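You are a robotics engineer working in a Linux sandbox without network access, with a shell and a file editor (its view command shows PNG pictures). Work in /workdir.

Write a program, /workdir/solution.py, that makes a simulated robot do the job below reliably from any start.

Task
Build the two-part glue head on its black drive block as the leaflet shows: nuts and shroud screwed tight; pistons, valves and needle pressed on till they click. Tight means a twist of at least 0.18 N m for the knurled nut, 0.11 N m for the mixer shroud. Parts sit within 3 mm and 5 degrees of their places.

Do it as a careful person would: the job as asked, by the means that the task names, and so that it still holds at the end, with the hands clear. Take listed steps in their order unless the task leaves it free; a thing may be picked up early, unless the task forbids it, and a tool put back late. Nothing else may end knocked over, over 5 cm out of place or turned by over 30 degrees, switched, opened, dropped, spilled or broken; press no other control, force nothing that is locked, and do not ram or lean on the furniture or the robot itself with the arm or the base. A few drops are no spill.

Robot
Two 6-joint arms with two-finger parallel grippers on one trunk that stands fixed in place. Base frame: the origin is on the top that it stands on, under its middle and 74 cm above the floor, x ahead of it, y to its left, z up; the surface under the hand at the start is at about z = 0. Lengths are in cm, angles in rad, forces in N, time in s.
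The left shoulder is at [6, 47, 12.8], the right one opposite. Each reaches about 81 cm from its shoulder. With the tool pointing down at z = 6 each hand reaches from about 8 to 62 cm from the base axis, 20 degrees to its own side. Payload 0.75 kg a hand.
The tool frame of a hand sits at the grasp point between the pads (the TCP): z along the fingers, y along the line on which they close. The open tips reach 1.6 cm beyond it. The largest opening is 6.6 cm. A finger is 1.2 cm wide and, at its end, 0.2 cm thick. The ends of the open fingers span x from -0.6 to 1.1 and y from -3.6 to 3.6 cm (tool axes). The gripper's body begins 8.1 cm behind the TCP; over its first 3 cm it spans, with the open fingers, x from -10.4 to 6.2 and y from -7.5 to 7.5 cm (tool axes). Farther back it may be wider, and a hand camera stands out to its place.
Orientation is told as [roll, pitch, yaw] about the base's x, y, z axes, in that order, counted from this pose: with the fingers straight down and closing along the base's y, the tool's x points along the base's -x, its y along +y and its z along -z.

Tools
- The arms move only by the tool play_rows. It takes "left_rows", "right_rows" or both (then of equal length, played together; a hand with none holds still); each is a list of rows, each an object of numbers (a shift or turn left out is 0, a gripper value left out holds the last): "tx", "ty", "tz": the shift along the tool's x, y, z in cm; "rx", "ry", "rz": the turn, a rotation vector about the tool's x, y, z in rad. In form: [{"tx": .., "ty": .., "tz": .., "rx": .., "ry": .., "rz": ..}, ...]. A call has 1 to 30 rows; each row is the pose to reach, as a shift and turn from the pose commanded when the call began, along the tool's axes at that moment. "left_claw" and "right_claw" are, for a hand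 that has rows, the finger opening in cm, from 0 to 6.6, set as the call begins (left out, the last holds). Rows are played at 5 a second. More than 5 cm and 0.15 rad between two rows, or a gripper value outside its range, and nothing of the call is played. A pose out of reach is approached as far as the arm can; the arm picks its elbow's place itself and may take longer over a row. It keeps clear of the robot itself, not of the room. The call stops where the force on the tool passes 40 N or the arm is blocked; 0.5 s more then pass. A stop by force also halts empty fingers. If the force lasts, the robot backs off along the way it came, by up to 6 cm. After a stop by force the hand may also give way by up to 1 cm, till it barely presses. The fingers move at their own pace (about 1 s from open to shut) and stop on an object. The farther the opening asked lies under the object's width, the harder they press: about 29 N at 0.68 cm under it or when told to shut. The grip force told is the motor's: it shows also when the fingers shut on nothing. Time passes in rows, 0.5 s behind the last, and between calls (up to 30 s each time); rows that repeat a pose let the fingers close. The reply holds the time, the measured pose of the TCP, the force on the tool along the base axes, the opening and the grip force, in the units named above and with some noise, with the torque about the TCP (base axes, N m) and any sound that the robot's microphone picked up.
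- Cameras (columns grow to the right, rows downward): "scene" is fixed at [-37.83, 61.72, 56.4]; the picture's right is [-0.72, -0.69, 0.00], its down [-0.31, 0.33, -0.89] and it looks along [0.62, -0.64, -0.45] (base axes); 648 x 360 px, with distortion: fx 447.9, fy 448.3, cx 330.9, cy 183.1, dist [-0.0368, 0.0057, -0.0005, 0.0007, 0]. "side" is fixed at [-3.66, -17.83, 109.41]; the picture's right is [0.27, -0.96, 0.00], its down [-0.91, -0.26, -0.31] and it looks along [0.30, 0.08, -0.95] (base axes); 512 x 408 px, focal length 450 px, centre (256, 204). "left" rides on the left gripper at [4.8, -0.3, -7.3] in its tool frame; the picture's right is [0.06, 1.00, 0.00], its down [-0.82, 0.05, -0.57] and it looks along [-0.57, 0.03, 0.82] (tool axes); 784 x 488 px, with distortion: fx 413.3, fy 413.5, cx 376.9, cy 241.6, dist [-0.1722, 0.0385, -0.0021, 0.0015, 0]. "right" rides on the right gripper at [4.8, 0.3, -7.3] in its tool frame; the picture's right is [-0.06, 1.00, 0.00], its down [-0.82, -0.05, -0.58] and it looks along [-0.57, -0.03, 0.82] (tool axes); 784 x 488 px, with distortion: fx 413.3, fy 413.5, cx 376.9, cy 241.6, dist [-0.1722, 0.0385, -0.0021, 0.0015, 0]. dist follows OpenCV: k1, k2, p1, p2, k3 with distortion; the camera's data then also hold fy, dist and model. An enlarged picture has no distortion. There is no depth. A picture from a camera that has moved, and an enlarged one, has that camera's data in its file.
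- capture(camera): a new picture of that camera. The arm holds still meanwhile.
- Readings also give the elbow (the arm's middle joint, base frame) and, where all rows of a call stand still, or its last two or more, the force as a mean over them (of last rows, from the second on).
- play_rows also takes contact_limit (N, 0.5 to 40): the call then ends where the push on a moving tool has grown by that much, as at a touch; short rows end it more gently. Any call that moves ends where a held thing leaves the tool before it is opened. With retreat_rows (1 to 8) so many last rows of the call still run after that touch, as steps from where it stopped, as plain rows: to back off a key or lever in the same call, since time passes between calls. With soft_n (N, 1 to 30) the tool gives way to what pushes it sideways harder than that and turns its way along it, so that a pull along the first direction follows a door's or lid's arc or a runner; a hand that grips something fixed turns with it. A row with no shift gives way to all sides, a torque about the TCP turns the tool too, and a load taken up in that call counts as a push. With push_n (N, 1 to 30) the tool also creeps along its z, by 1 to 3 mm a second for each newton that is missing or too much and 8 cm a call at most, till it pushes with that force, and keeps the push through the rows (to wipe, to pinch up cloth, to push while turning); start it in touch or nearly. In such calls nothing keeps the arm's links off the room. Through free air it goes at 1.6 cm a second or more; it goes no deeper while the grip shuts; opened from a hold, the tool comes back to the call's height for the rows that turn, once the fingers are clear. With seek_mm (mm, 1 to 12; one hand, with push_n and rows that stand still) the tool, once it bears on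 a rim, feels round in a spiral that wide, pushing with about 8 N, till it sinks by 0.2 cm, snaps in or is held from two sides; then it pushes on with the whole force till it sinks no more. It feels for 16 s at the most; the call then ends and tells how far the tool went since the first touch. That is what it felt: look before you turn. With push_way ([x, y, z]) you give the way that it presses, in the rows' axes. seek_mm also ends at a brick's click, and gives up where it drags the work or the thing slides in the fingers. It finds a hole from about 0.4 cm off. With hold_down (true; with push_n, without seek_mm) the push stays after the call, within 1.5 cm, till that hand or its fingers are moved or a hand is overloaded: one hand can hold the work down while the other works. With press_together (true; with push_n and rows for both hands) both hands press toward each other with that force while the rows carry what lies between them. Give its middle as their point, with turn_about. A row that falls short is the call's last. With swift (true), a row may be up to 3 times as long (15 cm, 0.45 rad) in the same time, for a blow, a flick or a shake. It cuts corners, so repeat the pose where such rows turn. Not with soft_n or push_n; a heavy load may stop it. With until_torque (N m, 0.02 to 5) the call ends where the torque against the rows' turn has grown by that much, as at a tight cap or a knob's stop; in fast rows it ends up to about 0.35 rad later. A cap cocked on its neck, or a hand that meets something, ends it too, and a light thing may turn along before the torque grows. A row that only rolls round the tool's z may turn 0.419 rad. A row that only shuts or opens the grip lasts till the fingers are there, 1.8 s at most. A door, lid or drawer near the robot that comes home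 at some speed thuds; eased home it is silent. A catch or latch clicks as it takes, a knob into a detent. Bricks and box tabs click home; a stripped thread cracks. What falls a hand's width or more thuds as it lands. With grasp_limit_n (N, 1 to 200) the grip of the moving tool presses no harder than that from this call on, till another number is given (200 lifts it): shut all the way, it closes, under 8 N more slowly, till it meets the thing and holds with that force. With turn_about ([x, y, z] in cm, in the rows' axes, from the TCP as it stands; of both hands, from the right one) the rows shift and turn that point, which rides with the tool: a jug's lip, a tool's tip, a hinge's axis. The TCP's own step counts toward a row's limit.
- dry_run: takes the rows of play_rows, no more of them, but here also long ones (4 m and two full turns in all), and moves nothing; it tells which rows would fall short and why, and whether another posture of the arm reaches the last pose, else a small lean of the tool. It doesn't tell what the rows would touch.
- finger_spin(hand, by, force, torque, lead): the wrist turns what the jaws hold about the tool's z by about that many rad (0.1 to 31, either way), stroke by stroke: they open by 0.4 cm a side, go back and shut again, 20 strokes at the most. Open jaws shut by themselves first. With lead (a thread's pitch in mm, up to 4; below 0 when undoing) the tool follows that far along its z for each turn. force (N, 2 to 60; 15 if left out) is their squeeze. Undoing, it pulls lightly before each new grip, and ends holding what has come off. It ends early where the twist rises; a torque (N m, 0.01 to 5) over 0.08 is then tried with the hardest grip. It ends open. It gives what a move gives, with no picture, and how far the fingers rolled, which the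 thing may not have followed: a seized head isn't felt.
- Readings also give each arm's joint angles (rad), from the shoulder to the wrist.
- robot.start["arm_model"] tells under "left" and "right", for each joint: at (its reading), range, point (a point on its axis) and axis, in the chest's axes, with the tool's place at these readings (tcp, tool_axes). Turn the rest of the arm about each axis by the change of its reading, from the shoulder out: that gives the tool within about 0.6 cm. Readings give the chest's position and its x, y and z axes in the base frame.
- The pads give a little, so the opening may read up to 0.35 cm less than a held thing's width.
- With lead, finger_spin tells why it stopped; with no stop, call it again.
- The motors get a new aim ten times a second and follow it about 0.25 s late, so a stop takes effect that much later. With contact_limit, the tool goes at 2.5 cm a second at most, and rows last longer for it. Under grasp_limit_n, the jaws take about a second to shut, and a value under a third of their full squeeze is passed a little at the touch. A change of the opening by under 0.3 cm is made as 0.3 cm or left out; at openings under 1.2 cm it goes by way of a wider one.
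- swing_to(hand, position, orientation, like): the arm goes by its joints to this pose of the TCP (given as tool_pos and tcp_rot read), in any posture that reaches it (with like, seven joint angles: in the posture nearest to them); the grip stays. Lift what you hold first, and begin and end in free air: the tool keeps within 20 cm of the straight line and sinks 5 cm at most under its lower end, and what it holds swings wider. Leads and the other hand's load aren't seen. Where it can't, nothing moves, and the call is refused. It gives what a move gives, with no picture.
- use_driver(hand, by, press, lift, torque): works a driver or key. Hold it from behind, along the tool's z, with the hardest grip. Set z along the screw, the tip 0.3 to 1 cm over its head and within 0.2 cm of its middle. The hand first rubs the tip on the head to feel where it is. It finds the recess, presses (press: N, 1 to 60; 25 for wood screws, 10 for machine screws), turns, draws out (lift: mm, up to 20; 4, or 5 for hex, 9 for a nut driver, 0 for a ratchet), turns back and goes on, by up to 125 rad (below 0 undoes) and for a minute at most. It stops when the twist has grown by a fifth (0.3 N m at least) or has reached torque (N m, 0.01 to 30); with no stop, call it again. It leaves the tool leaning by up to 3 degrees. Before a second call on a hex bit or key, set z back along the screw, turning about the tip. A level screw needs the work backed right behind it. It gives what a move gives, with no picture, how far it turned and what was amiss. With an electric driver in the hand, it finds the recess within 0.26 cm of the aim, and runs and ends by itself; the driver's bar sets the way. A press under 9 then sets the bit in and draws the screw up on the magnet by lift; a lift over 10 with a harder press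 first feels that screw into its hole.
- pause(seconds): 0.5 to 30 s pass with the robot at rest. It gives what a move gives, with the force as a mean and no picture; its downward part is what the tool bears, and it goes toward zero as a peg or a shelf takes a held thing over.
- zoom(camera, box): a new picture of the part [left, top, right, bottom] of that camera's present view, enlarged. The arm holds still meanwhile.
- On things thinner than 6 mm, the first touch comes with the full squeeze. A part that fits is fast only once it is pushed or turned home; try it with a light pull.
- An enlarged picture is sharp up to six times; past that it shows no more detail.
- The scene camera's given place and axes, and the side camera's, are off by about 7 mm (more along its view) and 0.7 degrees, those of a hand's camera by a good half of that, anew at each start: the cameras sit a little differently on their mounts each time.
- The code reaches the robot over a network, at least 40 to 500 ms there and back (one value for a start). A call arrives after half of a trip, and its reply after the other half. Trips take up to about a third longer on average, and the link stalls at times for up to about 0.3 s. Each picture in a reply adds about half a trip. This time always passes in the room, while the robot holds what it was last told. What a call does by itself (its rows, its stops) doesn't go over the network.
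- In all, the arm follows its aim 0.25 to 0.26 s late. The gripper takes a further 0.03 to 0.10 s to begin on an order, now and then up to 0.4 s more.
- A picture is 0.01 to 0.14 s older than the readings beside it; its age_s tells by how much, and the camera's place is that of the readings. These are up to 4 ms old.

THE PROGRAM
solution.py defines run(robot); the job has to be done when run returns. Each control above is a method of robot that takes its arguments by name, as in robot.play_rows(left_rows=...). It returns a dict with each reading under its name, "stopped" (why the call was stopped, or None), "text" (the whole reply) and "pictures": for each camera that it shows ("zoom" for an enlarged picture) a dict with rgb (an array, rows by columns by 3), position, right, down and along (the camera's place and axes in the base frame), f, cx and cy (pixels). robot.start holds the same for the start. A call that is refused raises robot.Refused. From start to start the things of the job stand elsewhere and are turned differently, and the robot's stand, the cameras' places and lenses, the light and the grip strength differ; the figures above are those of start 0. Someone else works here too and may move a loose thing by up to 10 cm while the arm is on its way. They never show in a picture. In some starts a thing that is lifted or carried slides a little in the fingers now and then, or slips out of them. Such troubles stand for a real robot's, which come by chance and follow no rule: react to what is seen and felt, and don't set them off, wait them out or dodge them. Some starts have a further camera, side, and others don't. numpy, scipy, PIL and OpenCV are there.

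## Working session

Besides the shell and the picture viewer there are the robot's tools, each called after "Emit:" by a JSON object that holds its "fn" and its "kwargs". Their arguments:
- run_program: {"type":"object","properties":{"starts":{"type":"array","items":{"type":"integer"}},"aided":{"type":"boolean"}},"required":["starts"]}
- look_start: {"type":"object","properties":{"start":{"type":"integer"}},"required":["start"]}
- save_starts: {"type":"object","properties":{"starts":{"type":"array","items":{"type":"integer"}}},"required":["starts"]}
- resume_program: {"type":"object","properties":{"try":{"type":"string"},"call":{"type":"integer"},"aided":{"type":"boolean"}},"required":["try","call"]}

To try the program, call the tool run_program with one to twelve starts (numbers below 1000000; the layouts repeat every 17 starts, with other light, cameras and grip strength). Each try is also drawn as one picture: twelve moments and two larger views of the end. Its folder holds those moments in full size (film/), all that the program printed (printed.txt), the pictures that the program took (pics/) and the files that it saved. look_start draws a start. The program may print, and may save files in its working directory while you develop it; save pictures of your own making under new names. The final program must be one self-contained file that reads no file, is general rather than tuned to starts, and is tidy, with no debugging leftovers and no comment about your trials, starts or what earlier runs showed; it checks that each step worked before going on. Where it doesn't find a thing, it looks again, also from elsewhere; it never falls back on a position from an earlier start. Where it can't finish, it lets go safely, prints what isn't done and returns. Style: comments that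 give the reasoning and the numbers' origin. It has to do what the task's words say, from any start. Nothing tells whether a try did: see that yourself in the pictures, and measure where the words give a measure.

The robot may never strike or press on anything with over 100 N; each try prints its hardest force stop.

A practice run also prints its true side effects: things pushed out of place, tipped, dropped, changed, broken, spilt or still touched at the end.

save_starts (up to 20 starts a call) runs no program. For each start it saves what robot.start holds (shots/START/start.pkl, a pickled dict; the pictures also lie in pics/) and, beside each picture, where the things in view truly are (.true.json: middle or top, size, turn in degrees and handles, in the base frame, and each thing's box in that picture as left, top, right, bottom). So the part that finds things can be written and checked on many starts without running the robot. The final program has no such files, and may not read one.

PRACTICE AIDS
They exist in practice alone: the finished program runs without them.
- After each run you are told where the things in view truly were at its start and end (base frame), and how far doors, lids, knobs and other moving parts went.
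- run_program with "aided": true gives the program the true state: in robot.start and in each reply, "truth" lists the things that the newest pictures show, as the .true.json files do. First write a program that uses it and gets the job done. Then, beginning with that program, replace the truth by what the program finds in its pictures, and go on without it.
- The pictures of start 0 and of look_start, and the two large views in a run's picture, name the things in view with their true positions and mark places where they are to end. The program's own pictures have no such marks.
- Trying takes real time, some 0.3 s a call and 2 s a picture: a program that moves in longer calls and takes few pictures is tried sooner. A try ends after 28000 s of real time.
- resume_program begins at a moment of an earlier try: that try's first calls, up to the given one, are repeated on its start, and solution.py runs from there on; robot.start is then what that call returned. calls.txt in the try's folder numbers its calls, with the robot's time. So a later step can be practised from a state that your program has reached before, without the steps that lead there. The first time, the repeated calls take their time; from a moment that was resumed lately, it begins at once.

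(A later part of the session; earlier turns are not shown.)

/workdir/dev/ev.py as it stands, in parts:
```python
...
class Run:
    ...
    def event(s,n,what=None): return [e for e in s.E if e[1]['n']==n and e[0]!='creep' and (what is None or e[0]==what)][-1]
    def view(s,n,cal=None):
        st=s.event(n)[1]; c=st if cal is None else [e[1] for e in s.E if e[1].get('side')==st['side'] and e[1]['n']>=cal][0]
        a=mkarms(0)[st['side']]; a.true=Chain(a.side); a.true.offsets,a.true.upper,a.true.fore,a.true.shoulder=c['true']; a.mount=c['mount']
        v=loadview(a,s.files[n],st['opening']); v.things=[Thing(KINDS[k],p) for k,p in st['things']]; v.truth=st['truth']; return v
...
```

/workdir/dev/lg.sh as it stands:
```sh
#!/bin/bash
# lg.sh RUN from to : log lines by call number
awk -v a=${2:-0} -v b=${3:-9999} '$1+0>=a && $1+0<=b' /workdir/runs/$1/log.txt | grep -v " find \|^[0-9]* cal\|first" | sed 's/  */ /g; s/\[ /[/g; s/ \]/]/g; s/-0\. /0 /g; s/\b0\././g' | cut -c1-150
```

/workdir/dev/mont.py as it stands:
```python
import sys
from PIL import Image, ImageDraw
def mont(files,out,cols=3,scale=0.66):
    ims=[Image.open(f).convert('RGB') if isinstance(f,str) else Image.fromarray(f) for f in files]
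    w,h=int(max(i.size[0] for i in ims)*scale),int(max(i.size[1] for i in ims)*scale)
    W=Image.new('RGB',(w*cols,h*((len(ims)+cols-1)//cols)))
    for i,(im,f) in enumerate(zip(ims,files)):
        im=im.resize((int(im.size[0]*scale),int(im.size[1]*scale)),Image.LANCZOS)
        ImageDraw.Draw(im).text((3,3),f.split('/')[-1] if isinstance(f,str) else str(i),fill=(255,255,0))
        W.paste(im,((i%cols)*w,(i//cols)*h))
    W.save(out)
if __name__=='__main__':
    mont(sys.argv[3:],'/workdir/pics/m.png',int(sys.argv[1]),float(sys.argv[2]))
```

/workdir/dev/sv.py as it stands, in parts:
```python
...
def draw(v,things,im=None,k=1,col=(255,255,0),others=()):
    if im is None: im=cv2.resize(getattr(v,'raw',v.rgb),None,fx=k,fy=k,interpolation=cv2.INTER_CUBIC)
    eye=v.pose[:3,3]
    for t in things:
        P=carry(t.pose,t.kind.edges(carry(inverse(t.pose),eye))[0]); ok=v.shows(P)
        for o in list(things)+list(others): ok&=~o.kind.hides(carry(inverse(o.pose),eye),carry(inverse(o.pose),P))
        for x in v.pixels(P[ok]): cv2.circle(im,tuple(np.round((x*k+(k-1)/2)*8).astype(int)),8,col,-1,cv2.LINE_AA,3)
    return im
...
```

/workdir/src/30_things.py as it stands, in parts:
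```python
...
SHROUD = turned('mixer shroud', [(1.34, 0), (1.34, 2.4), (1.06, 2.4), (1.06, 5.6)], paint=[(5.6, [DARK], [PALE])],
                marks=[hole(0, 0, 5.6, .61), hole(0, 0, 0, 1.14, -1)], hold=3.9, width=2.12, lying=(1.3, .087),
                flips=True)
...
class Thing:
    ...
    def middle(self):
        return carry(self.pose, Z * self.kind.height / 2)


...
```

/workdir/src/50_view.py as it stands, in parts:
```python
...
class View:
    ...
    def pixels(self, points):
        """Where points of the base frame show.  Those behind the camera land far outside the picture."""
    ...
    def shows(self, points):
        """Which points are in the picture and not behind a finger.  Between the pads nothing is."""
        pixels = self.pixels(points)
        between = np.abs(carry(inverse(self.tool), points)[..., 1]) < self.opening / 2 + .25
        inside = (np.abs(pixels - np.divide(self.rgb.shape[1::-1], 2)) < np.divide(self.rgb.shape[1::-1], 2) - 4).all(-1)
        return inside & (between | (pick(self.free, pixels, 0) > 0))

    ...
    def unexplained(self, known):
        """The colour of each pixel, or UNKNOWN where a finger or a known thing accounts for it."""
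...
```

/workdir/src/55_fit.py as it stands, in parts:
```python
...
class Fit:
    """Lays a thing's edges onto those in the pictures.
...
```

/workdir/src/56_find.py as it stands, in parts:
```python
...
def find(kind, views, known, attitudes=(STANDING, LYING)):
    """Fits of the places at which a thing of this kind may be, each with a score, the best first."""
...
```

```bash
cd /workdir && grep -n "shroud" runs/029_start5/log.txt | cut -c1-200; echo; dev/lg.sh 029_start14 | head -40; cat dev/ft.py
```

```text
36:83 find mixer shroud [ 30.23 -28.6 ] z-0.1 c0.74 q0.38 s0.75; [ 30.39 -28.62] z-0.1 c0.70 q0.33 s0.68
37:85 find mixer shroud [ 30.22 -28.55] z-0.1 c0.71 q0.37 s0.72; [ 30.65 -28.52] z-0.1 c0.72 q0.36 s0.72
38:88 find mixer shroud [ 30.22 -28.55] z-0.1 c0.71 q0.37 s0.72; [ 30.65 -28.52] z-0.1 c0.72 q0.36 s0.72
39:90 find mixer shroud [ 30.22 -28.55] z-0.1 c0.71 q0.37 s0.72; [ 30.65 -28.52] z-0.1 c0.72 q0.36 s0.72
40:93 find mixer shroud [ 30.22 -28.55] z-0.1 c0.71 q0.37 s0.72; [ 30.65 -28.52] z-0.1 c0.72 q0.36 s0.72
41:96 find mixer shroud [ 30.22 -28.55] z-0.1 c0.71 q0.37 s0.72; [ 30.65 -28.52] z-0.1 c0.72 q0.36 s0.72
42:99 find mixer shroud [ 30.22 -28.57] z-0.1 c0.74 q0.37 s0.74; [ 30.22 -28.55] z-0.1 c0.74 q0.37 s0.74
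43:102 find mixer shroud [ 30.22 -28.57] z-0.1 c0.74 q0.37 s0.74; [ 30.46 -28.59] z0.1 c0.73 q0.27 s0.64
44:105 find mixer shroud [ 30.65 -28.62] z-0.1 c0.72 q0.34 s0.70; [ 30.47 -28.65] z0.1 c0.72 q0.26 s0.62
45:108 find mixer shroud [ 30.65 -28.62] z-0.1 c0.72 q0.34 s0.70; [ 30.47 -28.65] z0.1 c0.72 q0.26 s0.62
46:111 find mixer shroud [ 30.23 -28.51] z-0.1 c0.78 q0.34 s0.74; [ 30.64 -28.59] z-0.1 c0.71 q0.34 s0.69
47:114 find mixer shroud [ 30.23 -28.51] z-0.1 c0.78 q0.34 s0.74; [ 30.47 -28.64] z0.1 c0.72 q0.26 s0.62
48:117 find mixer shroud [ 30.24 -28.7 ] z-0.1 c0.71 q0.35 s0.71; [ 30.48 -28.67] z0.1 c0.73 q0.26 s0.62
49:120 find mixer shroud [ 30.24 -28.7 ] z-0.1 c0.71 q0.35 s0.71; [ 30.48 -28.67] z0.1 c0.73 q0.26 s0.62
50:123 find mixer shroud [ 30.63 -28.63] z-0.1 c0.72 q0.35 s0.71; [ 30.48 -28.7 ] z0.1 c0.71 q0.25 s0.61

54 recal 21 [1.62 2.31 2.75]
70 recal 151 [.93 1.92 2.95]
70 surveyed at 115.2 block [15.11 -8.25] cpu 41
70 PLAN check valve [3.84 -31.17 .5] right lean 89 * cost 20.5 (2.0 2.0) ('lay', array([13.8 , -24.29]))
73 before q .72 a 69 [-.27 .15 .24] [0 .6 5.3] err [.12 .44 .04] tilt 89/88 
77 gripped 2.79 [-.1 0 .14] B 5
80 in hand q .69 a 68 [.01 -.03 .] [.1 . -.7] err [.02 .33 .08] tilt 88/87 
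87 PLAN dosing needle [6.5 -7.27 .51] right lean -115 * cost 17.1 (2.3 1.2) ('lay', array([27.32, 9.33]))
89 before q .64 a 32 [-.02 -.07 .07] [. .2 -2.6] err [-.05 .15 -.02] tilt 87/90 
94 gripped 1.14 [-.01 -.06 -.08] B -1
97 in hand q .61 a 31 [.04 . -.05] [-.4 2.3 -.8] err [-.11 -.14 .01] tilt 92/92 
106 PLAN large piston [9.44 27.5 .81] left lean 24 cost 3.4 (.9 1.5) seat
109 before q .71 a 48 [.01 -.07 .01] [0 . .] err [.03 -.15 -.08] tilt 0/0 
109 flipped q .83 a 37 [0 . -.] [0 0 .] err [.03 -.15 -.08] tilt 180/0 
109 PLAN large piston [9.45 27.43 .82] left lean 125 cost 14.7 (3.9 .7) ('lay', array([29.91, 20.2]))
111 before q .55 a 68 [-.12 .12 .] [0 -.1 .] err [-.08 -.03 -.07] tilt 180/0 
111 flipped q .73 a 66 [.11 -.05 -.09] [. . .] err [.03 -.08 -.16] tilt 0/0 
111 PLAN large piston [9.44 27.49 .74] left lean 24 cost 3.5 (1.1 1.5) seat
113 before q .70 a 48 [.01 -.08 .03] [0 0 .] err [.04 -.16 -.13] tilt 0/0 
113 flipped q .83 a 37 [0 . .01] [0 0 -.] err [.04 -.16 -.12] tilt 180/0 
113 PLAN large piston [9.45 27.42 .78] left lean 125 cost 16.5 (5.7 .7) ('lay', array([29.91, 20.2]))
115 before q .54 a 69 [-.16 .05 .03] [. -.1 -.] err [-.12 -.11 -.09] tilt 180/0 
115 flipped q .74 a 68 [.13 .03 -.08] [. . .] err [. -.08 -.17] tilt 0/0 
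115 PLAN large piston [9.42 27.5 .73] left lean 24 cost 3.5 (1.1 1.5) seat
117 before q .70 a 48 [.05 -.11 .05] [0 0 .] err [.05 -.2 -.12] tilt 0/0 
117 flipped q .82 a 38 [0 . .02] [0 0 -.] err [.05 -.19 -.1] tilt 180/0 
117 PLAN large piston [9.46 27.38 .8] left lean 125 cost 15.7 (4.8 .7) ('lay', array([29.91, 20.2]))
119 before q .58 a 65 [-.16 .06 .04] [. -.1 .] err [-.11 -.13 -.06] tilt 180/0 
119 flipped q .77 a 65 [.12 .05 -.08] [. . .] err [.01 -.09 -.14] tilt 0/0 
119 PLAN large piston [9.43 27.49 .76] left lean 24 cost 3.5 (1.1 1.5) seat
121 before q .69 a 48 [.08 -.07 .05] [. . .] err [.09 -.15 -.09] tilt 0/0 
121 flipped q .82 a 38 [0 . .02] [0 0 -.] err [.09 -.15 -.08] tilt 180/0 
121 PLAN large piston [9.5 27.42 .82] left lean 125 cost 14.7 (3.8 .7) ('lay', array([29.91, 20.2]))
122 ! left hand out of reach, approached as far as the arm can: row 24 (row 24: the arm would meet the robot's body;
122 TROUBLE Trouble('the hand was stopped on its way')
122 PLAN large piston [9.5 27.42 .82] left lean 125 cost 15.0 (3.9 .7) ('lay', array([29.91, 20.2]))
123 ! left hand out of reach, approached as far as the arm can: row 1 (row 1: the arm would meet the robot's body; s
123 TROUBLE Trouble('the hand was stopped on its way')
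123 PLAN large piston [9.5 27.42 .82] left lean 125 cost 15.7 (4.2 .7) ('lay', array([29.91, 20.2]))
125 before q .55 a 71 [-.21 .06 .03] [. -.1 -.] err [-.12 -.09 -.04] tilt 180/0 
"""offline finder test on the survey views of finished runs: ft.py 'PAT' [kind]"""
from ev import *
def survey_views(r):
    pics=[e for e in r.E if e[0]=='picture']
    first=[e for e in r.E if e[0]=='before'][0][1]['n'] if any(e[0]=='before' for e in r.E) else 10**6
    V=[]
    for e in pics:
        n=e[1]['n']
        if n>=first: break
        try: v=r.view(n,cal=first)
        except IndexError: v=r.view(n,cal=[p[1]['n'] for p in pics if p[1]['side']==e[1]['side']][-1])
        v.n=n; V.append(v)
    things=r.view(first).things
    T={}
    for v in V:
        for o in v.truth: T[(o['name'],tuple(round(x) for x in o['centre']))]=o
    return V,things,list(T.values())
if __name__=='__main__':
  for d in sorted(sum((glob.glob('/workdir/runs/'+p) for p in sys.argv[1].split()),[])):
    r=Run(os.path.basename(d)); V,things,T=survey_views(r)
    block=[t for t in things if t.kind is BLOCK][0]; A=align(block)
    V=[v for v in V if v.pose[2,3]>28][:15]
    for t in things:
        if t.kind is LEAFLET: t.margin=1.
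    out=[]
    for k in TO_FIND[2:]:
        if len(sys.argv)>2 and sys.argv[2] not in k.name or k.name in[o[0] for o in out]: continue
        known=[t for t in things if t.kind not in TO_FIND[TO_FIND.index(k):]]
        true=[carry(A,o['centre']) for o in T if o['name']==k.name]
        fits=find(k,V,known)
        ok=[min(np.linalg.norm(Thing(k,f.pose).middle-c) for c in true)<.6 for f in fits]
        good=[max([f.score for f in fits if np.linalg.norm(Thing(k,f.pose).middle-c)<.6],default=0) for c in true]
        far=[f.score for f in fits if min(np.linalg.norm(Thing(k,f.pose).middle-c) for c in true)>1.5]
        out.append((k.name,min(good),max(far,default=0)))
    print(d[-11:],len(V),' '.join('%s %.2f/%.2f%s'%(n.split()[-1][:4] if 'pist' not in n else n[:3],g,b,'!'*int(g<max(b+.1,.75))) for n,g,b in out),flush=True)
```

```bash
cd /workdir && cat src/40_grasps.py src/50_view.py; cat dev/ev.py
```

```text
# ---------------------------------------------------------------- choosing grasps
# The fingers close across a part's axis, and the hand may lean against that axis by any angle.  A
# lying part is taken with a slanted hand, which is slanted the other way once the part is upright.

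LEANS = np.radians([0, 12, 24, 35, 45, 55, 68, 90, 112, 125, 140, 180,
                    -12, -24, -35, -45, -55, -68, -90, -112, -125, -140])
SPARE = .7   # the least by which the fingers open wider than the part


class Grasp:
    """A way to hold a part: the tool's pose in the part's frame, and what speaks against it."""

    def __init__(self, frame, hold, pinch, width, cost, makeshift=False):
        R = frame @ TOOL_DOWN
        self.pose = pose(Z * hold - R @ pinch, R)
        self.hold, self.width, self.cost, self.makeshift = hold, width, cost, makeshift


def proper_grasps(kind):
    """The grasps in which a part can be built in."""
    if kind is MANIFOLD:   # by its sides, or from anywhere by its round boss
        holds = ([(heading, kind.hold, kind.width, 0) for heading in (np.pi / 2, -np.pi / 2)]
                 + [(heading, 3.5, 2.56, 1.5) for heading in np.arange(0, 6.28, np.pi / 6)])
    else:
        holds = [(0, kind.hold, kind.width, 0)]
    # The part's axis passes through the middle of the pads, or nearer their tips if it lies low.
    # With a positive lean the camera is above the hand at the seat, and sees more.
    return [Grasp(about(2, heading) @ about(1, lean), hold, [across, 0, along], width,
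                  cost + more + abs(np.sin(lean)) + .4 * (lean < 0))
            for heading, hold, width, cost in holds for across, along, more in ((.2, .9, 0), (.3, 1.2, .5))
            for lean in LEANS if kind is not MANIFOLD or abs(lean) < 1]


def makeshift_grasps(arms, room, kind, where):
    """Grasps that only take a lying part out of a tight corner: off its middle, askew or by its ends.

    They are found by drawing many at random, and again near the best of those.
    """
    first, last = (.4, .9) if kind is NEEDLE else (.5, kind.height - .4)
    by_ends = kind is not NEEDLE and kind.height + SPARE < OPEN

    def grasp(draw):
        hold, skew, lean, across, along, side, way = draw
        hold, skew, width = first + hold * (last - first), skew - .5, max(kind.width, kind.foot)
        if by_ends and way > .7:
            hold, skew, width = kind.height / 2, skew / 2 + np.pi / 2, kind.height
        frame = about(0, skew) @ about(1, (.6 + 1.95 * lean) * (1 if side > .5 else -1))
        askew = min(abs(skew), abs(skew - np.pi / 2))
        return Grasp(frame, hold, [.65 * across - .05, 0, 1 + .35 * along], width + 1.6 * askew, 1 + 2 * askew, True)

    draws = CHANCE.random((400, 7))
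    for spread in .15, .08, .04, 0:
        grasps = [grasp(draw) for draw in draws]
        costs = Station(arms, room, grasps, kind, where, least=-3).costs.min(0) + [g.cost for g in grasps]
        best = np.argsort(costs)[:15]
        draws = np.r_[draws[best], np.clip(np.repeat(draws[best], 12, 0) + CHANCE.normal(0, spread, (180, 7)), 0, 1)]
    return [grasps[i] for i in best]


def rolls_of(kind, where, step):
    """The poses of a part that look the same, as far as a grasp can make use of them, and their costs."""
    if kind is MANIFOLD:
        angles = costs = np.zeros(1)
    elif is_lying(where):   # the fingers have to close nearly level
        slopes = np.tile([0, .15, -.15, .3, -.3], 2)
        angles, costs = np.arctan2(where[2, 1], where[2, 0]) + np.repeat([0, np.pi], 5) + slopes, 3 * np.abs(slopes)
    else:
        angles = np.arange(0, 6.28, step)
        costs = 0 * angles
    return where @ pose(rotation=about(2, angles)), costs


def reach_costs(arm, room, tools, openings, rise, least):
    """What speaks against coming straight down to each tool pose from `rise` above; inf if it can't be done."""
    costs = np.full(len(tools), np.inf)
    good = np.flatnonzero(tools[:, 2, 2] < -.3)
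    q = arm.solve(np.array([shifted(tools[good], Z * up) for up in np.linspace(0, rise, 3)]))
    joints = joint_room(q).min(0)
    fine = (joints > 0) & (np.nan_to_num(np.abs(np.diff(q, axis=0))).max((0, 2), initial=0) < .6)
    if fine.any():
        good, q, joints = good[fine], q[:, fine], joints[fine]
        clear = np.min([room.clearance(arm, level, openings[good]) for level in q]
                       + [room.clearance(arm, q[0], openings[good] - SPARE)], axis=0)
        # Near the stretched arm and the straight wrist, small steps of the tool are large ones of the joints.
        awkward = (np.maximum(1 - joints / .06, 0) + np.maximum(1 - q[0, :, 2], 0) * 2
                   + np.maximum(.6 - q[0, :, 4], 0) * 2 + np.abs(q[0, :, 3]) * .15 + np.abs(q[0, :, 5]) * .05)
        tight = .5 / (np.maximum(clear, 0) + .15) - 40 * np.minimum(clear, 0)
        costs[good] = np.where(clear > least, awkward + tight, np.inf)
    return costs


class Station:
    """A pose at which a part is taken or left.  For each arm and grasp: its cost, and how the part is rolled.

    A clearance just under nothing only eats into the margins, and is let pass as a last resort.
    whim adds chance costs of up to that size, by which the hand comes from another side.
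    """

    def __init__(self, arms, room, grasps, kind, where, rise=0., step=.2, least=-.15, whim=0.):
        self.pose = where
        # High enough for the fingertips to clear the part's highest point.
        self.rise = max(rise, 2.2 + max(where[2, 2] * (end - kind.hold) for end in (0, kind.height))
                        + kind.width / 2 * is_lying(where))
        rolls, slopes = rolls_of(kind, where, step)
        usable = [i for i, grasp in enumerate(grasps) if is_lying(where) or not grasp.makeshift]
        tools = np.concatenate([rolls @ grasps[i].pose for i in usable])
        openings = np.repeat([grasps[i].width + SPARE for i in usable], len(rolls))
        costs = np.full((len(arms), len(grasps), len(rolls)), np.inf)
        costs[:, usable] = np.reshape([reach_costs(arm, room, tools, openings, self.rise, least) for arm in arms],
                                      (len(arms), -1, len(rolls))) + slopes
        costs += whim / 2 * (CHANCE.random((len(arms), len(grasps), 1)) + CHANCE.random((len(arms), 1, len(rolls))))
        self.costs, self.rolled = costs.min(2), rolls[costs.argmin(2)]


def stopovers(room, kind, lying):
    """Free places on the table at which a part can change hands or be taken anew."""
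    grid = np.array([[x, y, .6] for x in np.arange(13, 40., 1.5) for y in np.arange(-39, 39.1, 1.5)])
    size = 7.6 if kind is MANIFOLD else max(kind.height * lying, kind.width) / 2
    spare = room.distance(grid, 14.) - size
    best = {np.argmax(np.minimum(spare, 6) - .2 * np.linalg.norm(grid[:, :2] - wish, axis=1))
            for wish in ([24, 15], [24, -15], [31, 0], [24, 30], [24, -30])}
    return [resting(kind, grid[i, :2], heading, lying) for i in best if spare[i] > 1.5
            for heading in (np.arange(0, 6.28, np.pi / 3) if lying or kind is MANIFOLD else [0])]


class Carry:
    """The first leg of the cheapest way that takes a part from where it is to its seat.

    Setting it down on the way costs as much as a quite awkward grasp, and more if it is laid down, as
    it may roll.  If the seat isn't ready yet, `later` is the room as it will be by then, and the part
    only goes to a stopover.
    """

    def __init__(self, arms, room, kind, where, seat, rise, later=None, whim=0.):
        grasps = proper_grasps(kind)
        start = Station(arms, room, grasps, kind, where, whim=whim)
        if is_lying(where) and kind is not MANIFOLD and start.costs.min() > 4:
            grasps += makeshift_grasps(arms, room, kind, where)
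            start = Station(arms, room, grasps, kind, where, whim=whim)
        stations, tolls = [start, Station(arms, later or room, grasps, kind, seat, rise, whim=whim)], [0, 0]
        stations[1].costs += kind.fussy * np.hypot(*np.array([grasp.pose[2, :2] for grasp in grasps]).T)
        for lying, toll in (None, 0), (False, 4.), (True, 6.):
            if lying is not None and not (lying and kind is MANIFOLD):
                more = [Station(arms, later or room, grasps, kind, place, step=.4)
                        for place in stopovers(later or room, kind, lying)]
                stations, tolls = stations + more, tolls + [toll] * len(more)
            costs = np.array([station.costs for station in stations])
            legs = (costs[:, None] + costs + [grasp.cost for grasp in grasps]).reshape(len(costs), len(costs), -1)
            lengths = legs.min(2) + np.array(tolls)
            lengths[:, 0] = np.inf
            totals = lengths[0] + dijkstra(lengths.T, indices=1)
            if later:
                totals[1] = np.inf
            to = totals.argmin()
            if totals[to] < 7 + toll or np.isinf(start.costs).all():
                break
        arm, grasp = np.unravel_index(legs[0, to].argmin(), start.costs.shape)
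        self.cost, self.arm, self.grasp, self.to_seat = totals[to], arms[arm], grasps[grasp], to == 1
        self.start, self.goal = start.rolled[arm, grasp], stations[to].rolled[arm, grasp]
        self.lift, self.rise, self.start_cost = start.rise, stations[to].rise, start.costs.min()
        self.c = start.costs[arm, grasp], stations[to].costs[arm, grasp]  # DEV
# ---------------------------------------------------------------- pictures

# What one shut finger and its carriage cover, as seen from the camera; triangulated, in the tool's frame.
FINGER_OUTLINE = np.array([[.8, 0, 1.7], [2.1, 2.2, -3.6], [2.3, 8, -3.6], [-3.4, 8, -6.5], [-3.4, .8, -6.5],
                           [-.3, 0, 1.75], [.8, 0, 1.7]])


class View:
    """A picture of a hand's camera, with the posture in which it was taken."""

    def __init__(self, arm, picture):
        self.arm, self.opening = arm, arm.opening
        axes = Rotation.from_matrix(np.column_stack([picture[name] for name in ('right', 'down', 'along')]))
        self.q = arm.chain.solve(pose(picture['position'], axes.as_matrix()) @ inverse(arm.told_mount))
        self.rgb = cv2.GaussianBlur(np.ascontiguousarray(picture['rgb'], np.uint8), (0, 0), .7)
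        self.focal = np.array([picture['f'], picture.get('fy') or picture['f']], np.float32)
        self.centre = np.array([picture['cx'], picture['cy']], np.float32)
        self.lens = [float(k) for k in picture.get('dist', [0] * 4)][:4]
        self.colours = None
        self.place()

    def place(self):
        """Works out where the camera was and what the fingers cover, by the arm's present calibration."""
        self.tool = self.arm.tool(self.q)
        self.pose = self.tool @ self.arm.mount
        self.free = np.ones(self.rgb.shape[:2], np.uint8)
        outline = np.linspace(FINGER_OUTLINE[:-1], FINGER_OUTLINE[1:], 8, axis=1).reshape(-1, 3) + Y * self.opening / 2
        for sign in 1, -1:
            cv2.fillPoly(self.free, [self.pixels(carry(self.tool, outline * [1, sign, 1])).astype(np.int32)], 0)
        self.free = cv2.erode(self.free, np.ones((11, 11), np.uint8))

    def pixels(self, points):
        """Where points of the base frame show.  Those behind the camera land far outside the picture."""
        x, y, z = np.moveaxis(carry(inverse(self.pose).astype(points.dtype), points), -1, 0)
        z = np.maximum(z, .3 * np.hypot(x, y) + 1e-3)
        x, y = x / z, y / z
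        k1, k2, p1, p2 = self.lens
        rr = x * x + y * y
        grow = 1 + rr * (k1 + k2 * rr) + 2 * (p1 * y + p2 * x)
        return np.stack([x * grow + p2 * rr, y * grow + p1 * rr], -1) * self.focal + self.centre

    def shows(self, points):
        """Which points are in the picture and not behind a finger.  Between the pads nothing is."""
        pixels = self.pixels(points)
        between = np.abs(carry(inverse(self.tool), points)[..., 1]) < self.opening / 2 + .25
        inside = (np.abs(pixels - np.divide(self.rgb.shape[1::-1], 2)) < np.divide(self.rgb.shape[1::-1], 2) - 4).all(-1)
        return inside & (between | (pick(self.free, pixels, 0) > 0))

    def edge_peaks(self, pixels, normals, reach):
        """The strongest edges that cross each normal: their distances along it, and strengths from 0 to 1."""
        steps = np.arange(-reach - 2, reach + 3)
        lines = pixels[:, None] + steps[:, None] * normals[:, None]
        profile = sum(cv2.remap(self.rgb, (lines + aside * normals[:, None, ::-1] * [1, -1]).astype(np.float32), None,
                                cv2.INTER_LINEAR, borderMode=cv2.BORDER_REPLICATE) / 3 for aside in (-1.5, 0, 1.5))
        slope = np.linalg.norm(profile[:, 2:] - profile[:, :-2], axis=2)
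        before, at, after = slope[:, :-2], slope[:, 1:-1], slope[:, 2:]
        offsets = steps[2:-2] + np.clip((before - after) / np.minimum(2 * (before - 2 * at + after), -1e-6), -.5, .5)
        contrast = (at > before) * (at >= after) * at / (profile[:, 2:-2].mean(2) + 40)
        best = np.argsort(-contrast, axis=1)[:, :7]
        contrast = np.take_along_axis(contrast, best, 1)
        return np.take_along_axis(offsets, best, 1), contrast ** 2 / (contrast ** 2 + .18 ** 2)

    def unexplained(self, known):
        """The colour of each pixel, or UNKNOWN where a finger or a known thing accounts for it."""
        if self.colours is None:
            self.colours = colours_of(self.rgb)
        colours = np.where(self.free > 0, self.colours, UNKNOWN).astype(np.uint8)
        for thing in known:
            covered = np.zeros_like(colours)
            for centre, half, r in thing.kind.prisms:
                rim = circle(centre, r + .15)[0] if r else rectangle(centre, X * (half[0] + .3), Y * (half[1] + .3))[0]
                points = carry(thing.pose, np.linspace(rim - Z * half[2], rim + Z * half[2], 2 + int(half[2] / 2)))
                points = points[(points - self.pose[:3, 3]) @ self.pose[:3, 2] > 1]
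                if len(points):
                    cv2.fillConvexPoly(covered, cv2.convexHull(self.pixels(points).astype(np.int32)), 1)
            own = np.zeros(UNKNOWN + 1, bool)
            own[[PALE, DARK] + [colour for _, *colours in thing.kind.paint for colour in [*colours[0], *colours[1]]]] = True
            colours[(covered > 0) & own[colours]] = UNKNOWN
        return colours


def pick(image, pixels, outside):
    """The values of an image at pixels."""
    column, row = np.moveaxis((pixels + 1.5).astype(np.int32), -1, 0)
    framed = cv2.copyMakeBorder(image, 1, 1, 1, 1, cv2.BORDER_CONSTANT, value=outside)
    return framed[np.clip(row, 0, len(framed) - 1), np.clip(column, 0, framed.shape[1] - 1)]


# Logarithms of red over green and of blue over green, less the mat's own, which takes out the colour cast.
HUES = {MAT: (0, 0), PALE: (.52, .06), BLUE: (.1, .45), RED: (1.15, .05), ORANGE: (1.05, -.4),
        YELLOW: (.62, -.5), GREEN: (-.3, -.27)}


def colours_of(rgb):
    """Names the colour of each pixel.  Greys are pale or dark by comparison with the mat."""
    light = np.log(rgb + np.float32(10))
    r, g, b = (some := light[::5, ::5].reshape(-1, 3)).T
    usual = np.log([[60., 100, 93]] * 100)   # counts only if hardly any mat is in view
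    light -= np.median(np.r_[some[(g - r > .2) & (np.abs(g - b - .08) < .25)], usual], axis=0)
    red, blue = light[..., 0] - light[..., 1], light[..., 2] - light[..., 1]
    colours = np.array(list(HUES), np.uint8)[np.argmin([(red - u) ** 2 + 3 * (blue - v) ** 2 for u, v in HUES.values()], 0)]
    colours[(colours == PALE) & (light.mean(2) < .27)] = DARK
    return colours


def viewpoints(arm, room, target, distances, slant=.6):
    """Postures in which the camera sees the target just beyond the fingertips, from many sides."""
    side, tilt, spin, far = np.random.default_rng(0).random((4, 600))
    R = about(2, 6.28 * side) @ about(1, slant * np.sqrt(tilt)) @ about(2, 6.28 * spin) @ about(0, np.pi)
    eyes = target - R[:, :, 2] * np.interp(far, [0, 1], distances)[:, None]
    postures = arm.solve(pose(eyes, R @ about(0, -.1)) @ inverse(arm.mount))
    postures = postures[(joint_room(postures) > .05) & (np.abs(postures[:, [3, 5]]) < [1.3, 1.7]).all(1)]
    return postures[room.clearance(arm, postures, OPEN) > 2.5]
"""offline access to a run's events and pictures"""
from sv import *
import os
KINDS.update({k.name:k for k in(BLOCK,POST,STAND)})
class Run:
    def __init__(s,name):
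        s.d=glob.glob(f'/workdir/runs/{name}')[0]; s.E,s.calls=pickle.load(open(s.d+'/events.pkl','rb'))
        fs=sorted((f for f in glob.glob(s.d+'/pics/*.png') if not os.path.basename(f).startswith('000')),key=lambda f:int(os.path.basename(f).split('_')[0]))
        s.files=dict(zip([i+1 for i,c in enumerate(s.calls) if c[0] in('capture','zoom')],fs))
    def event(s,n,what=None): return [e for e in s.E if e[1]['n']==n and e[0]!='creep' and (what is None or e[0]==what)][-1]
    def view(s,n,cal=None):
        st=s.event(n)[1]; c=st if cal is None else [e[1] for e in s.E if e[1].get('side')==st['side'] and e[1]['n']>=cal][0]
        a=mkarms(0)[st['side']]; a.true=Chain(a.side); a.true.offsets,a.true.upper,a.true.fore,a.true.shoulder=c['true']; a.mount=c['mount']
        v=loadview(a,s.files[n],st['opening']); v.things=[Thing(KINDS[k],p) for k,p in st['things']]; v.truth=st['truth']; return v
    def show(s,n,k=1,what=None,box=None,key='pose'):
        v=s.view(n); T=[Thing(KINDS[e[2]['kind']],e[2][key]) for e in s.E if e[1]['n']==n and e[0] not in('picture','creep') and (what is None or e[0]==what)]
        im=draw(v,T,k=k); cv2.putText(im,str(n),(5,20),0,.7,(255,0,255),2)
        return im if box is None else im[int(box[1]*k):int(box[3]*k),int(box[0]*k):int(box[2]*k)]
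if __name__=='__main__':
    r=Run(sys.argv[1]); mont([r.show(int(n)) for n in sys.argv[4:]],'/tmp/a.png',int(sys.argv[2]),float(sys.argv[3]))
```

```bash
cd /workdir && sed -n 20,36p runs/029_start5/log.txt | cut -c1-200; ls runs/029_start5/pics | sed -n 28,40p; cat src/10_geometry.py | sed -n 60,129p
```

```text
65 find leaflet [57.88 19.58] z0.8 c0.45 q0.13 s0.35; [55.73  0.03] z0.8 c0.07 q0.10 s0.13
68 find leaflet [57.88 19.58] z0.8 c0.45 q0.13 s0.35; [55.73  0.03] z0.8 c0.07 q0.10 s0.13
71 find leaflet [57.88 19.58] z0.8 c0.45 q0.13 s0.35; [55.73  0.03] z0.8 c0.07 q0.10 s0.13
74 find leaflet [56.14  1.26] z0.8 c0.84 q0.66 s1.08; [56.09  7.42] z0.8 c0.53 q0.55 s0.81
74 find peg board [ 25.81 -17.44] z1.0 c0.83 q0.54 s0.95; [ 25.81 -17.44] z1.0 c0.82 q0.54 s0.95
74 find manifold [27.36 33.88] z1.0 c0.93 q0.62 s1.43; [27.36 33.87] z1.0 c0.88 q0.59 s1.02
74 find resin barrel [ 6.22 21.27] z1.0 c0.91 q0.59 s1.05; [ 51.23 -32.75] z1.0 c0.79 q0.19 s0.59
74 find hardener barrel [ 11.81 -18.4 ] z1.0 c0.89 q0.61 s1.05; [ 11.89 -18.35] z0.0 c0.49 q0.21 s0.45
74 find knurled nut [32.97 21.27] z1.0 c0.80 q0.65 s1.05; [ 32.75 -19.88] z1.0 c0.83 q0.46 s0.87
74 find knurled nut [ 32.75 -19.88] z1.0 c0.83 q0.46 s0.87; [ 33.12 -20.09] z0.5 c0.78 q0.29 s0.68
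77 find knurled nut [ 32.77 -19.88] z1.0 c0.86 q0.51 s0.94; [ 33.15 -19.96] z0.5 c0.84 q0.32 s0.74
77 find check valve [18.07 -5.88] z0.1 c0.77 q0.62 s1.00; [13.44  0.88] z0.1 c0.74 q0.59 s0.95
79 find check valve [18.09 -5.89] z0.0 c0.81 q0.61 s1.02; [18.1  -5.89] z0.1 c0.81 q0.61 s1.01
81 find check valve [18.11 -5.88] z0.1 c0.84 q0.61 s1.03; [18.1  -5.88] z0.1 c0.84 q0.61 s1.03
81 find check valve [13.42  0.87] z0.1 c0.74 q0.58 s0.95; [13.53  0.93] z0.0 c0.75 q0.53 s0.91
83 find check valve [13.42  0.87] z0.1 c0.74 q0.58 s0.95; [13.47  0.9 ] z0.1 c0.71 q0.57 s0.93
83 find mixer shroud [ 30.23 -28.6 ] z-0.1 c0.74 q0.38 s0.75; [ 30.39 -28.62] z-0.1 c0.70 q0.33 s0.68
024_left.png
026_left.json
026_left.png
028_left.json
028_left.png
031_left.json
031_left.png
035_right.json
035_right.png
037_right.json
037_right.png
039_right.json
039_right.png
def scattered(points, count, taken):
    """Indices of points that each lie as far as can be from those taken before."""
    distance, chosen = np.linalg.norm(points[:, None] - taken, axis=2).min(1), []
    for _ in range(count):
        chosen.append(distance.argmax())
        distance = np.minimum(distance, np.linalg.norm(points - points[chosen[-1]], axis=1))
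    return chosen


# ---------------------------------------------------------------- kinematics
# Sizes and axes are those of robot.start["arm_model"].  The left arm mirrors the right one.

TOOL_DOWN = np.diag([-1., 1, -1])
UPPER_ARM, FOREARM, HAND = np.array([6., 0, 30]), 30., 19.98
# The waist may only turn from -1.14 to 1.34 before the arm meets its own stand.  The wrist is kept
# bent one way, off the straight posture where rows would leave its two roll joints undecided.
JOINT_LOW = np.array([-1.05, -1.2, .45, -2.4, .2, -2.95])
JOINT_HIGH = np.array([1.325, 1.15, 2.95, 2.4, 2.12, 2.95])


class Chain:
    """Closed-form kinematics of one arm, for one posture or an array of them.

    errors: how the arm differs from its model: in its six joint readings, in the lengths of upper arm
    and forearm, and by a shift and a turn of the shoulder.
    """

    def __init__(self, side, errors=np.zeros(14)):
        self.mirror = -1 if side == 'left' else 1
        self.offsets, self.upper, self.fore = errors[:6], UPPER_ARM + Z * errors[6], FOREARM + errors[7]
        self.shoulder = pose([6, -47 * self.mirror, 12.8] + errors[8:11], turn(errors[11:]))

    def links(self, q):
        """Elbow, wrist and tool pose."""
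        q = np.moveaxis(q + self.offsets, -1, 0)
        R = self.shoulder[:3, :3] @ about(2, self.mirror * q[0]) @ about(1, q[1])
        elbow = self.shoulder[:3, 3] + R @ self.upper
        R = R @ about(1, q[2])
        wrist = elbow + R[..., 2] * self.fore
        R = R @ about(2, self.mirror * q[3]) @ about(1, q[4]) @ about(2, self.mirror * q[5])
        return elbow, wrist, pose(wrist + R[..., 2] * HAND, R)

    def tool(self, q):
        return self.links(q)[2]

    def solve(self, T):
        """Joint angles for a tool pose; NaN where it is beyond the stretched arm."""
        T = inverse(self.shoulder) @ T
        upper, fore, bend = np.linalg.norm(self.upper), self.fore, np.arctan2(self.upper[0], self.upper[2])
        x, y, z = np.moveaxis(T[..., :3, 3] - T[..., :3, 2] * HAND, -1, 0)
        waist, out = np.arctan2(y, x), np.hypot(x, y)
        span = np.hypot(out, z)
        with np.errstate(invalid='ignore'):
            lift = np.arctan2(out, z) - bend - np.arccos((upper ** 2 + span ** 2 - fore ** 2) / (2 * upper * span))
            elbow = np.pi + bend - np.arccos((upper ** 2 + fore ** 2 - span ** 2) / (2 * upper * fore))
        M = np.swapaxes(about(2, waist) @ about(1, lift + elbow), -1, -2) @ T[..., :3, :3]
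        return np.stack([self.mirror * waist, lift, elbow,
                         self.mirror * np.arctan2(M[..., 1, 2], M[..., 0, 2]),
                         np.arccos(np.clip(M[..., 2, 2], -1, 1)),
                         self.mirror * np.arctan2(M[..., 2, 1], -M[..., 2, 0])], -1) - self.offsets

    def jacobian(self, q):
        """Shift of the TCP and turn of the tool, in base axes, for each joint."""
        T, moved = self.tool(q), self.tool(q + 1e-5 * np.eye(6))
        return np.c_[moved[:, :3, 3] - T[:3, 3], turn_of(moved @ inverse(T))].T / 1e-5


def joint_room(q):
    """How far a posture is from the nearest joint limit; negative outside or out of reach."""
    return np.nan_to_num(np.minimum(q - JOINT_LOW, JOINT_HIGH - q).min(-1), nan=-1.)
```

```bash
cd /workdir && cat dev/sv.py | head -40; cd dev && OMP_NUM_THREADS=1 python3 -c "
from ev import *
r=Run('029_start5')
v=r.view(85)
cols=v.unexplained([])
pal=np.array([[0,100,100],[255,255,255],[40,40,40],[0,0,255],[255,0,0],[255,128,0],[255,255,0],[0,255,0],[128,0,128]],np.uint8)
mont([v.rgb,pal[cols]],'/tmp/a.png',2,1.)
print([o for o in v.truth if 'shroud' in o['name']])
"
```

```text
"""offline access to the survey pictures"""
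import sys,glob,pickle,json,time; sys.path[:0]=['/workdir','/workdir/dev']; sys.dont_write_bytecode=True
from solution import *
from PIL import Image
from mont import mont
np.set_printoptions(precision=2,suppress=True,linewidth=200)
KINDS={k.name:k for k in(LARGE_PISTON,SMALL_PISTON,RESIN_BARREL,HARDENER_BARREL,MANIFOLD,NUT,VALVE,MIXER,SHROUD,NEEDLE,PEG_BOARD,LEAFLET)}
def mkarms(n):
    class R: start=pickle.load(open(f'/workdir/shots/{n%17}/start.pkl','rb'))
    return {h:Arm(R,h) for h in('left','right')}
def loadview(arm,f,opening=6.6):
    p=json.load(open(f[:-4]+'.json')); p['rgb']=np.array(Image.open(f).convert('RGB')); arm.opening=opening; v=View(arm,p); v.name=f; v.raw=p['rgb']; return v
def survey(n,run='023'):
    d=f'/workdir/runs/{run}_start{n}'; S=pickle.load(open(d+'/shots.pkl','rb')); A=mkarms(n); fs=[f for f in sorted(glob.glob(d+'/pics/*.png')) if '/000' not in f]; V=[]; T={}
    for (h,tag,p,truth,q),f in zip(S,fs):
        v=loadview(A[h],f); v.tag=tag; V.append(v)
        for o in truth or []: T[(o['name'],tuple(round(x) for x in o['centre']))]=o
    return A,V,list(T.values())
def draw(v,things,im=None,k=1,col=(255,255,0),others=()):
    if im is None: im=cv2.resize(getattr(v,'raw',v.rgb),None,fx=k,fy=k,interpolation=cv2.INTER_CUBIC)
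    eye=v.pose[:3,3]
    for t in things:
        P=carry(t.pose,t.kind.edges(carry(inverse(t.pose),eye))[0]); ok=v.shows(P)
        for o in list(things)+list(others): ok&=~o.kind.hides(carry(inverse(o.pose),eye),carry(inverse(o.pose),P))
        for x in v.pixels(P[ok]): cv2.circle(im,tuple(np.round((x*k+(k-1)/2)*8).astype(int)),8,col,-1,cv2.LINE_AA,3)
    return im
PAL=np.array([[0,90,90],[255,255,255],[40,40,40],[0,60,255],[220,0,0],[255,140,0],[255,255,0],[0,255,0],[130,100,130]],np.uint8)
def calibrated(n):
    A,V,T=survey(n); c,B=pickle.load(open(f'/workdir/dev/cal/{n}.pkl','rb'))
    for h,a in A.items(): a.true,a.mount=c[h]
    for v in V: v.place()
    return A,V,T,Thing(BLOCK,B)
def align(block):
    b=block.pose[:2,3]; N=np.array([min((14.5,19.5,24.5),key=lambda x:abs(x-b[0])),min((-8,-3,2,7),key=lambda y:abs(y-b[1])),0]); return block.pose@pose(-N)
def true_things(T,block=None):
    out=[]
    for o in T:
        if o['name'] in KINDS:
            k=KINDS[o['name']]; c=np.array(o['centre']); yaw=np.radians(o['yaw']); ly=o['tilt']>30 or k is LEAFLET
            P=resting(k,c[:2],yaw+np.pi if ly and k is not LEAFLET else yaw+np.pi/2,int(ly))
[{'name': 'mixer shroud', 'centre': [30.9, -28.2, 1.4], 'size': [2.8, 2.8, 5.6], 'yaw': 23.0, 'tilt': 95, 'foot_top_z': [-0.7, 3.5]}]
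```

View /tmp/a.png

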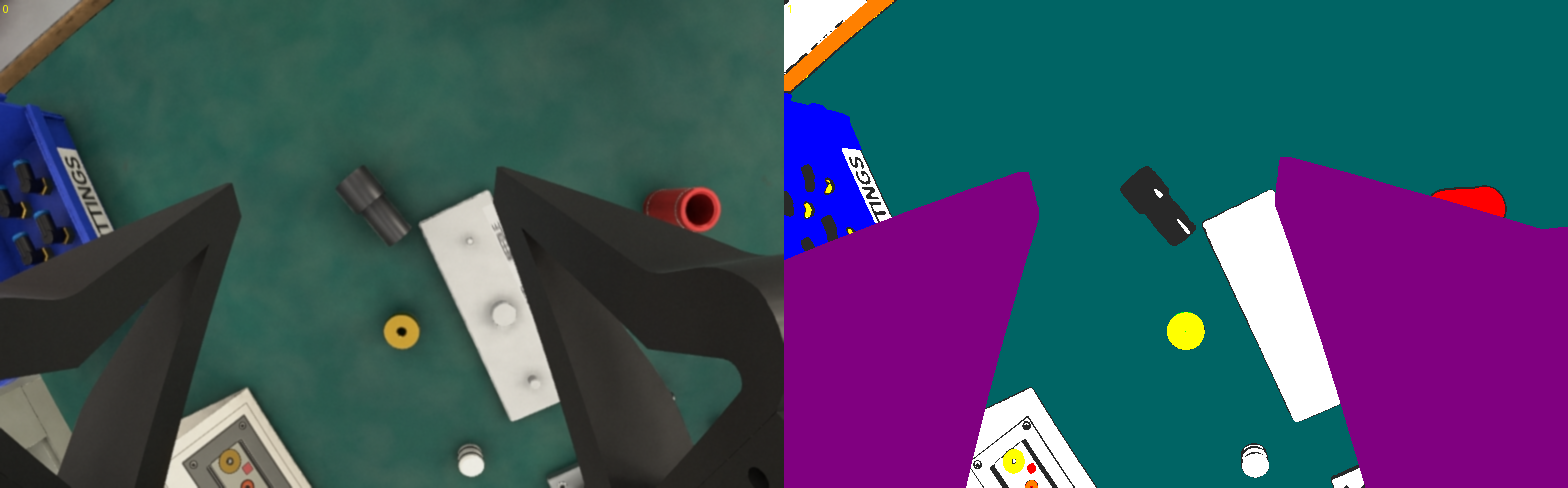

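```bash
cd /workdir && sed -n 1,20p runs/029_start5/log.txt | cut -c1-200; cat src/58_calibrate.py; cd dev && OMP_NUM_THREADS=1 python3 -c "
from ev import *
r=Run('029_start5')
ims=[]
pics=[e[1]['n'] for e in r.E if e[0]=='picture']
V=[]
for n in pics:
    if n>85: break
    st=r.event(n)[1]
    v=r.view(n,cal=[p for p in pics if r.event(p)[1]['side']==st['side']][-1]); v.n=n; V.append(v)
things=r.view(85).things
fits=find(SHROUD,V[14:],things)
print([(f.score,f.quality,f.colour) for f in fits[:3]])
T=Thing(SHROUD,fits[0].pose)
for v in V:
    if v.shows(T.middle[None])[0]:
        p=v.pixels(T.middle[None])[0].astype(int)*3
        im=draw(v,[T],k=3); im=cv2.copyMakeBorder(im,150,150,150,150,0)[p[1]:p[1]+300,p[0]:p[0]+300].copy()
        f=Fit(T,[v],v.pose,[.2,.2,.2,.005,.005,.005],things)
        cv2.putText(im,'%d %s q%.2f'%(v.n,v.arm.side,f.quality),(5,20),0,.7,(255,0,255),2); ims.append(im)
mont(ims,'/tmp/a.png',5,1.)
"
```

```text
2 first q 0.75 a 238
4 cal q 0.67 a 337
6 cal q 0.65 a 342
8 cal q 0.60 a 248
10 cal q 0.62 a 325
12 cal q 0.61 a 321
14 cal q 0.62 a 265
29 first q 0.69 a 181
31 cal q 0.70 a 339
33 cal q 0.65 a 274
35 cal q 0.65 a 308
37 cal q 0.63 a 301
39 cal q 0.62 a 325
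41 cal q 0.64 a 269
53 recal 22 [1.62 2.96 5.03]
53 find leaflet [57.92 19.68] z0.8 c0.40 q0.14 s0.34; [55.62  0.27] z0.8 c0.18 q0.11 s0.20
56 find leaflet [57.92 19.68] z0.8 c0.40 q0.14 s0.34; [55.62  0.27] z0.8 c0.18 q0.11 s0.20
59 find leaflet [57.92 19.68] z0.8 c0.40 q0.14 s0.34; [55.62  0.27] z0.8 c0.18 q0.11 s0.20
62 find leaflet [56.49 18.85] z0.8 c0.26 q0.12 s0.25; [55.7   0.09] z0.8 c0.16 q0.10 s0.18
65 find leaflet [57.88 19.58] z0.8 c0.45 q0.13 s0.35; [55.73  0.03] z0.8 c0.07 q0.10 s0.13
# ---------------------------------------------------------------- calibration
# The hands lie degrees from where they are read, mostly because each joint's reading is off by a fixed
# amount.  Things that stand still, seen from many sides, tell these errors and how the cameras sit.

# The usual size of each of a chain's errors, then of the shift and the turn of the camera on its mount.
USUAL_ERRORS = np.repeat([.03, .15, .2, .004, .25, .005], [6, 2, 3, 3, 3, 3])


def calibrate(sightings):
    """Sets the arms' errors and the things' places, from pairs of a view and a fit in its camera's frame."""
    views, fits = zip(*sightings)
    arms, things = list({view.arm: 0 for view in views}), list({fit.thing: 0 for fit in fits})
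    owner, shown = np.array([[arms.index(view.arm), things.index(fit.thing)] for view, fit in sightings]).T
    q, places = np.array([view.q for view in views]), np.array([thing.pose for thing in things])
    seen = inverse(np.array([fit.pose for fit in fits])) @ np.array([fit.frame for fit in fits])
    # A fit is half as good as its edges claim; the arm repeats its model to 0.3 mm and 1.5 mrad.
    scatter = 4 * np.linalg.inv([fit.information + 1e-3 * np.eye(6) for fit in fits])
    roots = np.linalg.cholesky(np.linalg.inv(scatter + np.diag(np.repeat([.03, .0015], 3) ** 2)))
    usual = np.r_[np.tile(USUAL_ERRORS, len(arms)), np.tile([3, 3, .1], len(things))]

    def misfits(x):
        own, moves = np.split(x * usual, [len(USUAL_ERRORS) * len(arms)])
        cameras, moves = np.empty_like(seen), moves.reshape(-1, 3)
        for i, (arm, errors) in enumerate(zip(arms, np.split(own, len(arms)))):
            arm.true, arm.mount = Chain(arm.side, errors[:14]), arm.told_mount @ pose(errors[14:17], turn(errors[17:]))
            cameras[owner == i] = arm.tool(q[owner == i]) @ arm.mount
        now = pose(places[:, :3, 3] + moves * [1, 1, 0], about(2, moves[:, 2]) @ places[:, :3, :3])
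        for thing, where in zip(things, now):
            thing.pose = where
        left = inverse(cameras) @ now[shown] @ seen
        return np.einsum('ij,ijk->ik', np.c_[left[:, :3, 3], turn_of(left)], roots)

    x, trust = np.zeros(len(usual)), np.ones((len(fits), 1))
    for _ in range(5):   # Gauss-Newton; a view whose fit went astray counts less each time
        misfit = (trust * misfits(x)).ravel()
        J = np.array([(trust * misfits(x + step)).ravel() - misfit for step in 1e-4 * np.eye(len(x))]) * 1e4
        x -= np.linalg.solve(J @ J.T + np.eye(len(x)), J @ misfit + x)
        sizes = np.linalg.norm(misfits(x), axis=1)
        trust = 1 / np.hypot(1, (sizes[:, None] / max(2.5, 1.5 * np.median(sizes))) ** 2)
    return sizes
[(np.float64(0.7233217475394274), np.float64(0.3694614551748581), np.float64(0.7077205847291386)), (np.float64(0.7158126111337679), np.float64(0.3565189287092156), np.float64(0.7185873648491048)), (np.float64(0.6496002138742221), np.float64(0.2802393187890666), np.float64(0.738721790170311))]
```

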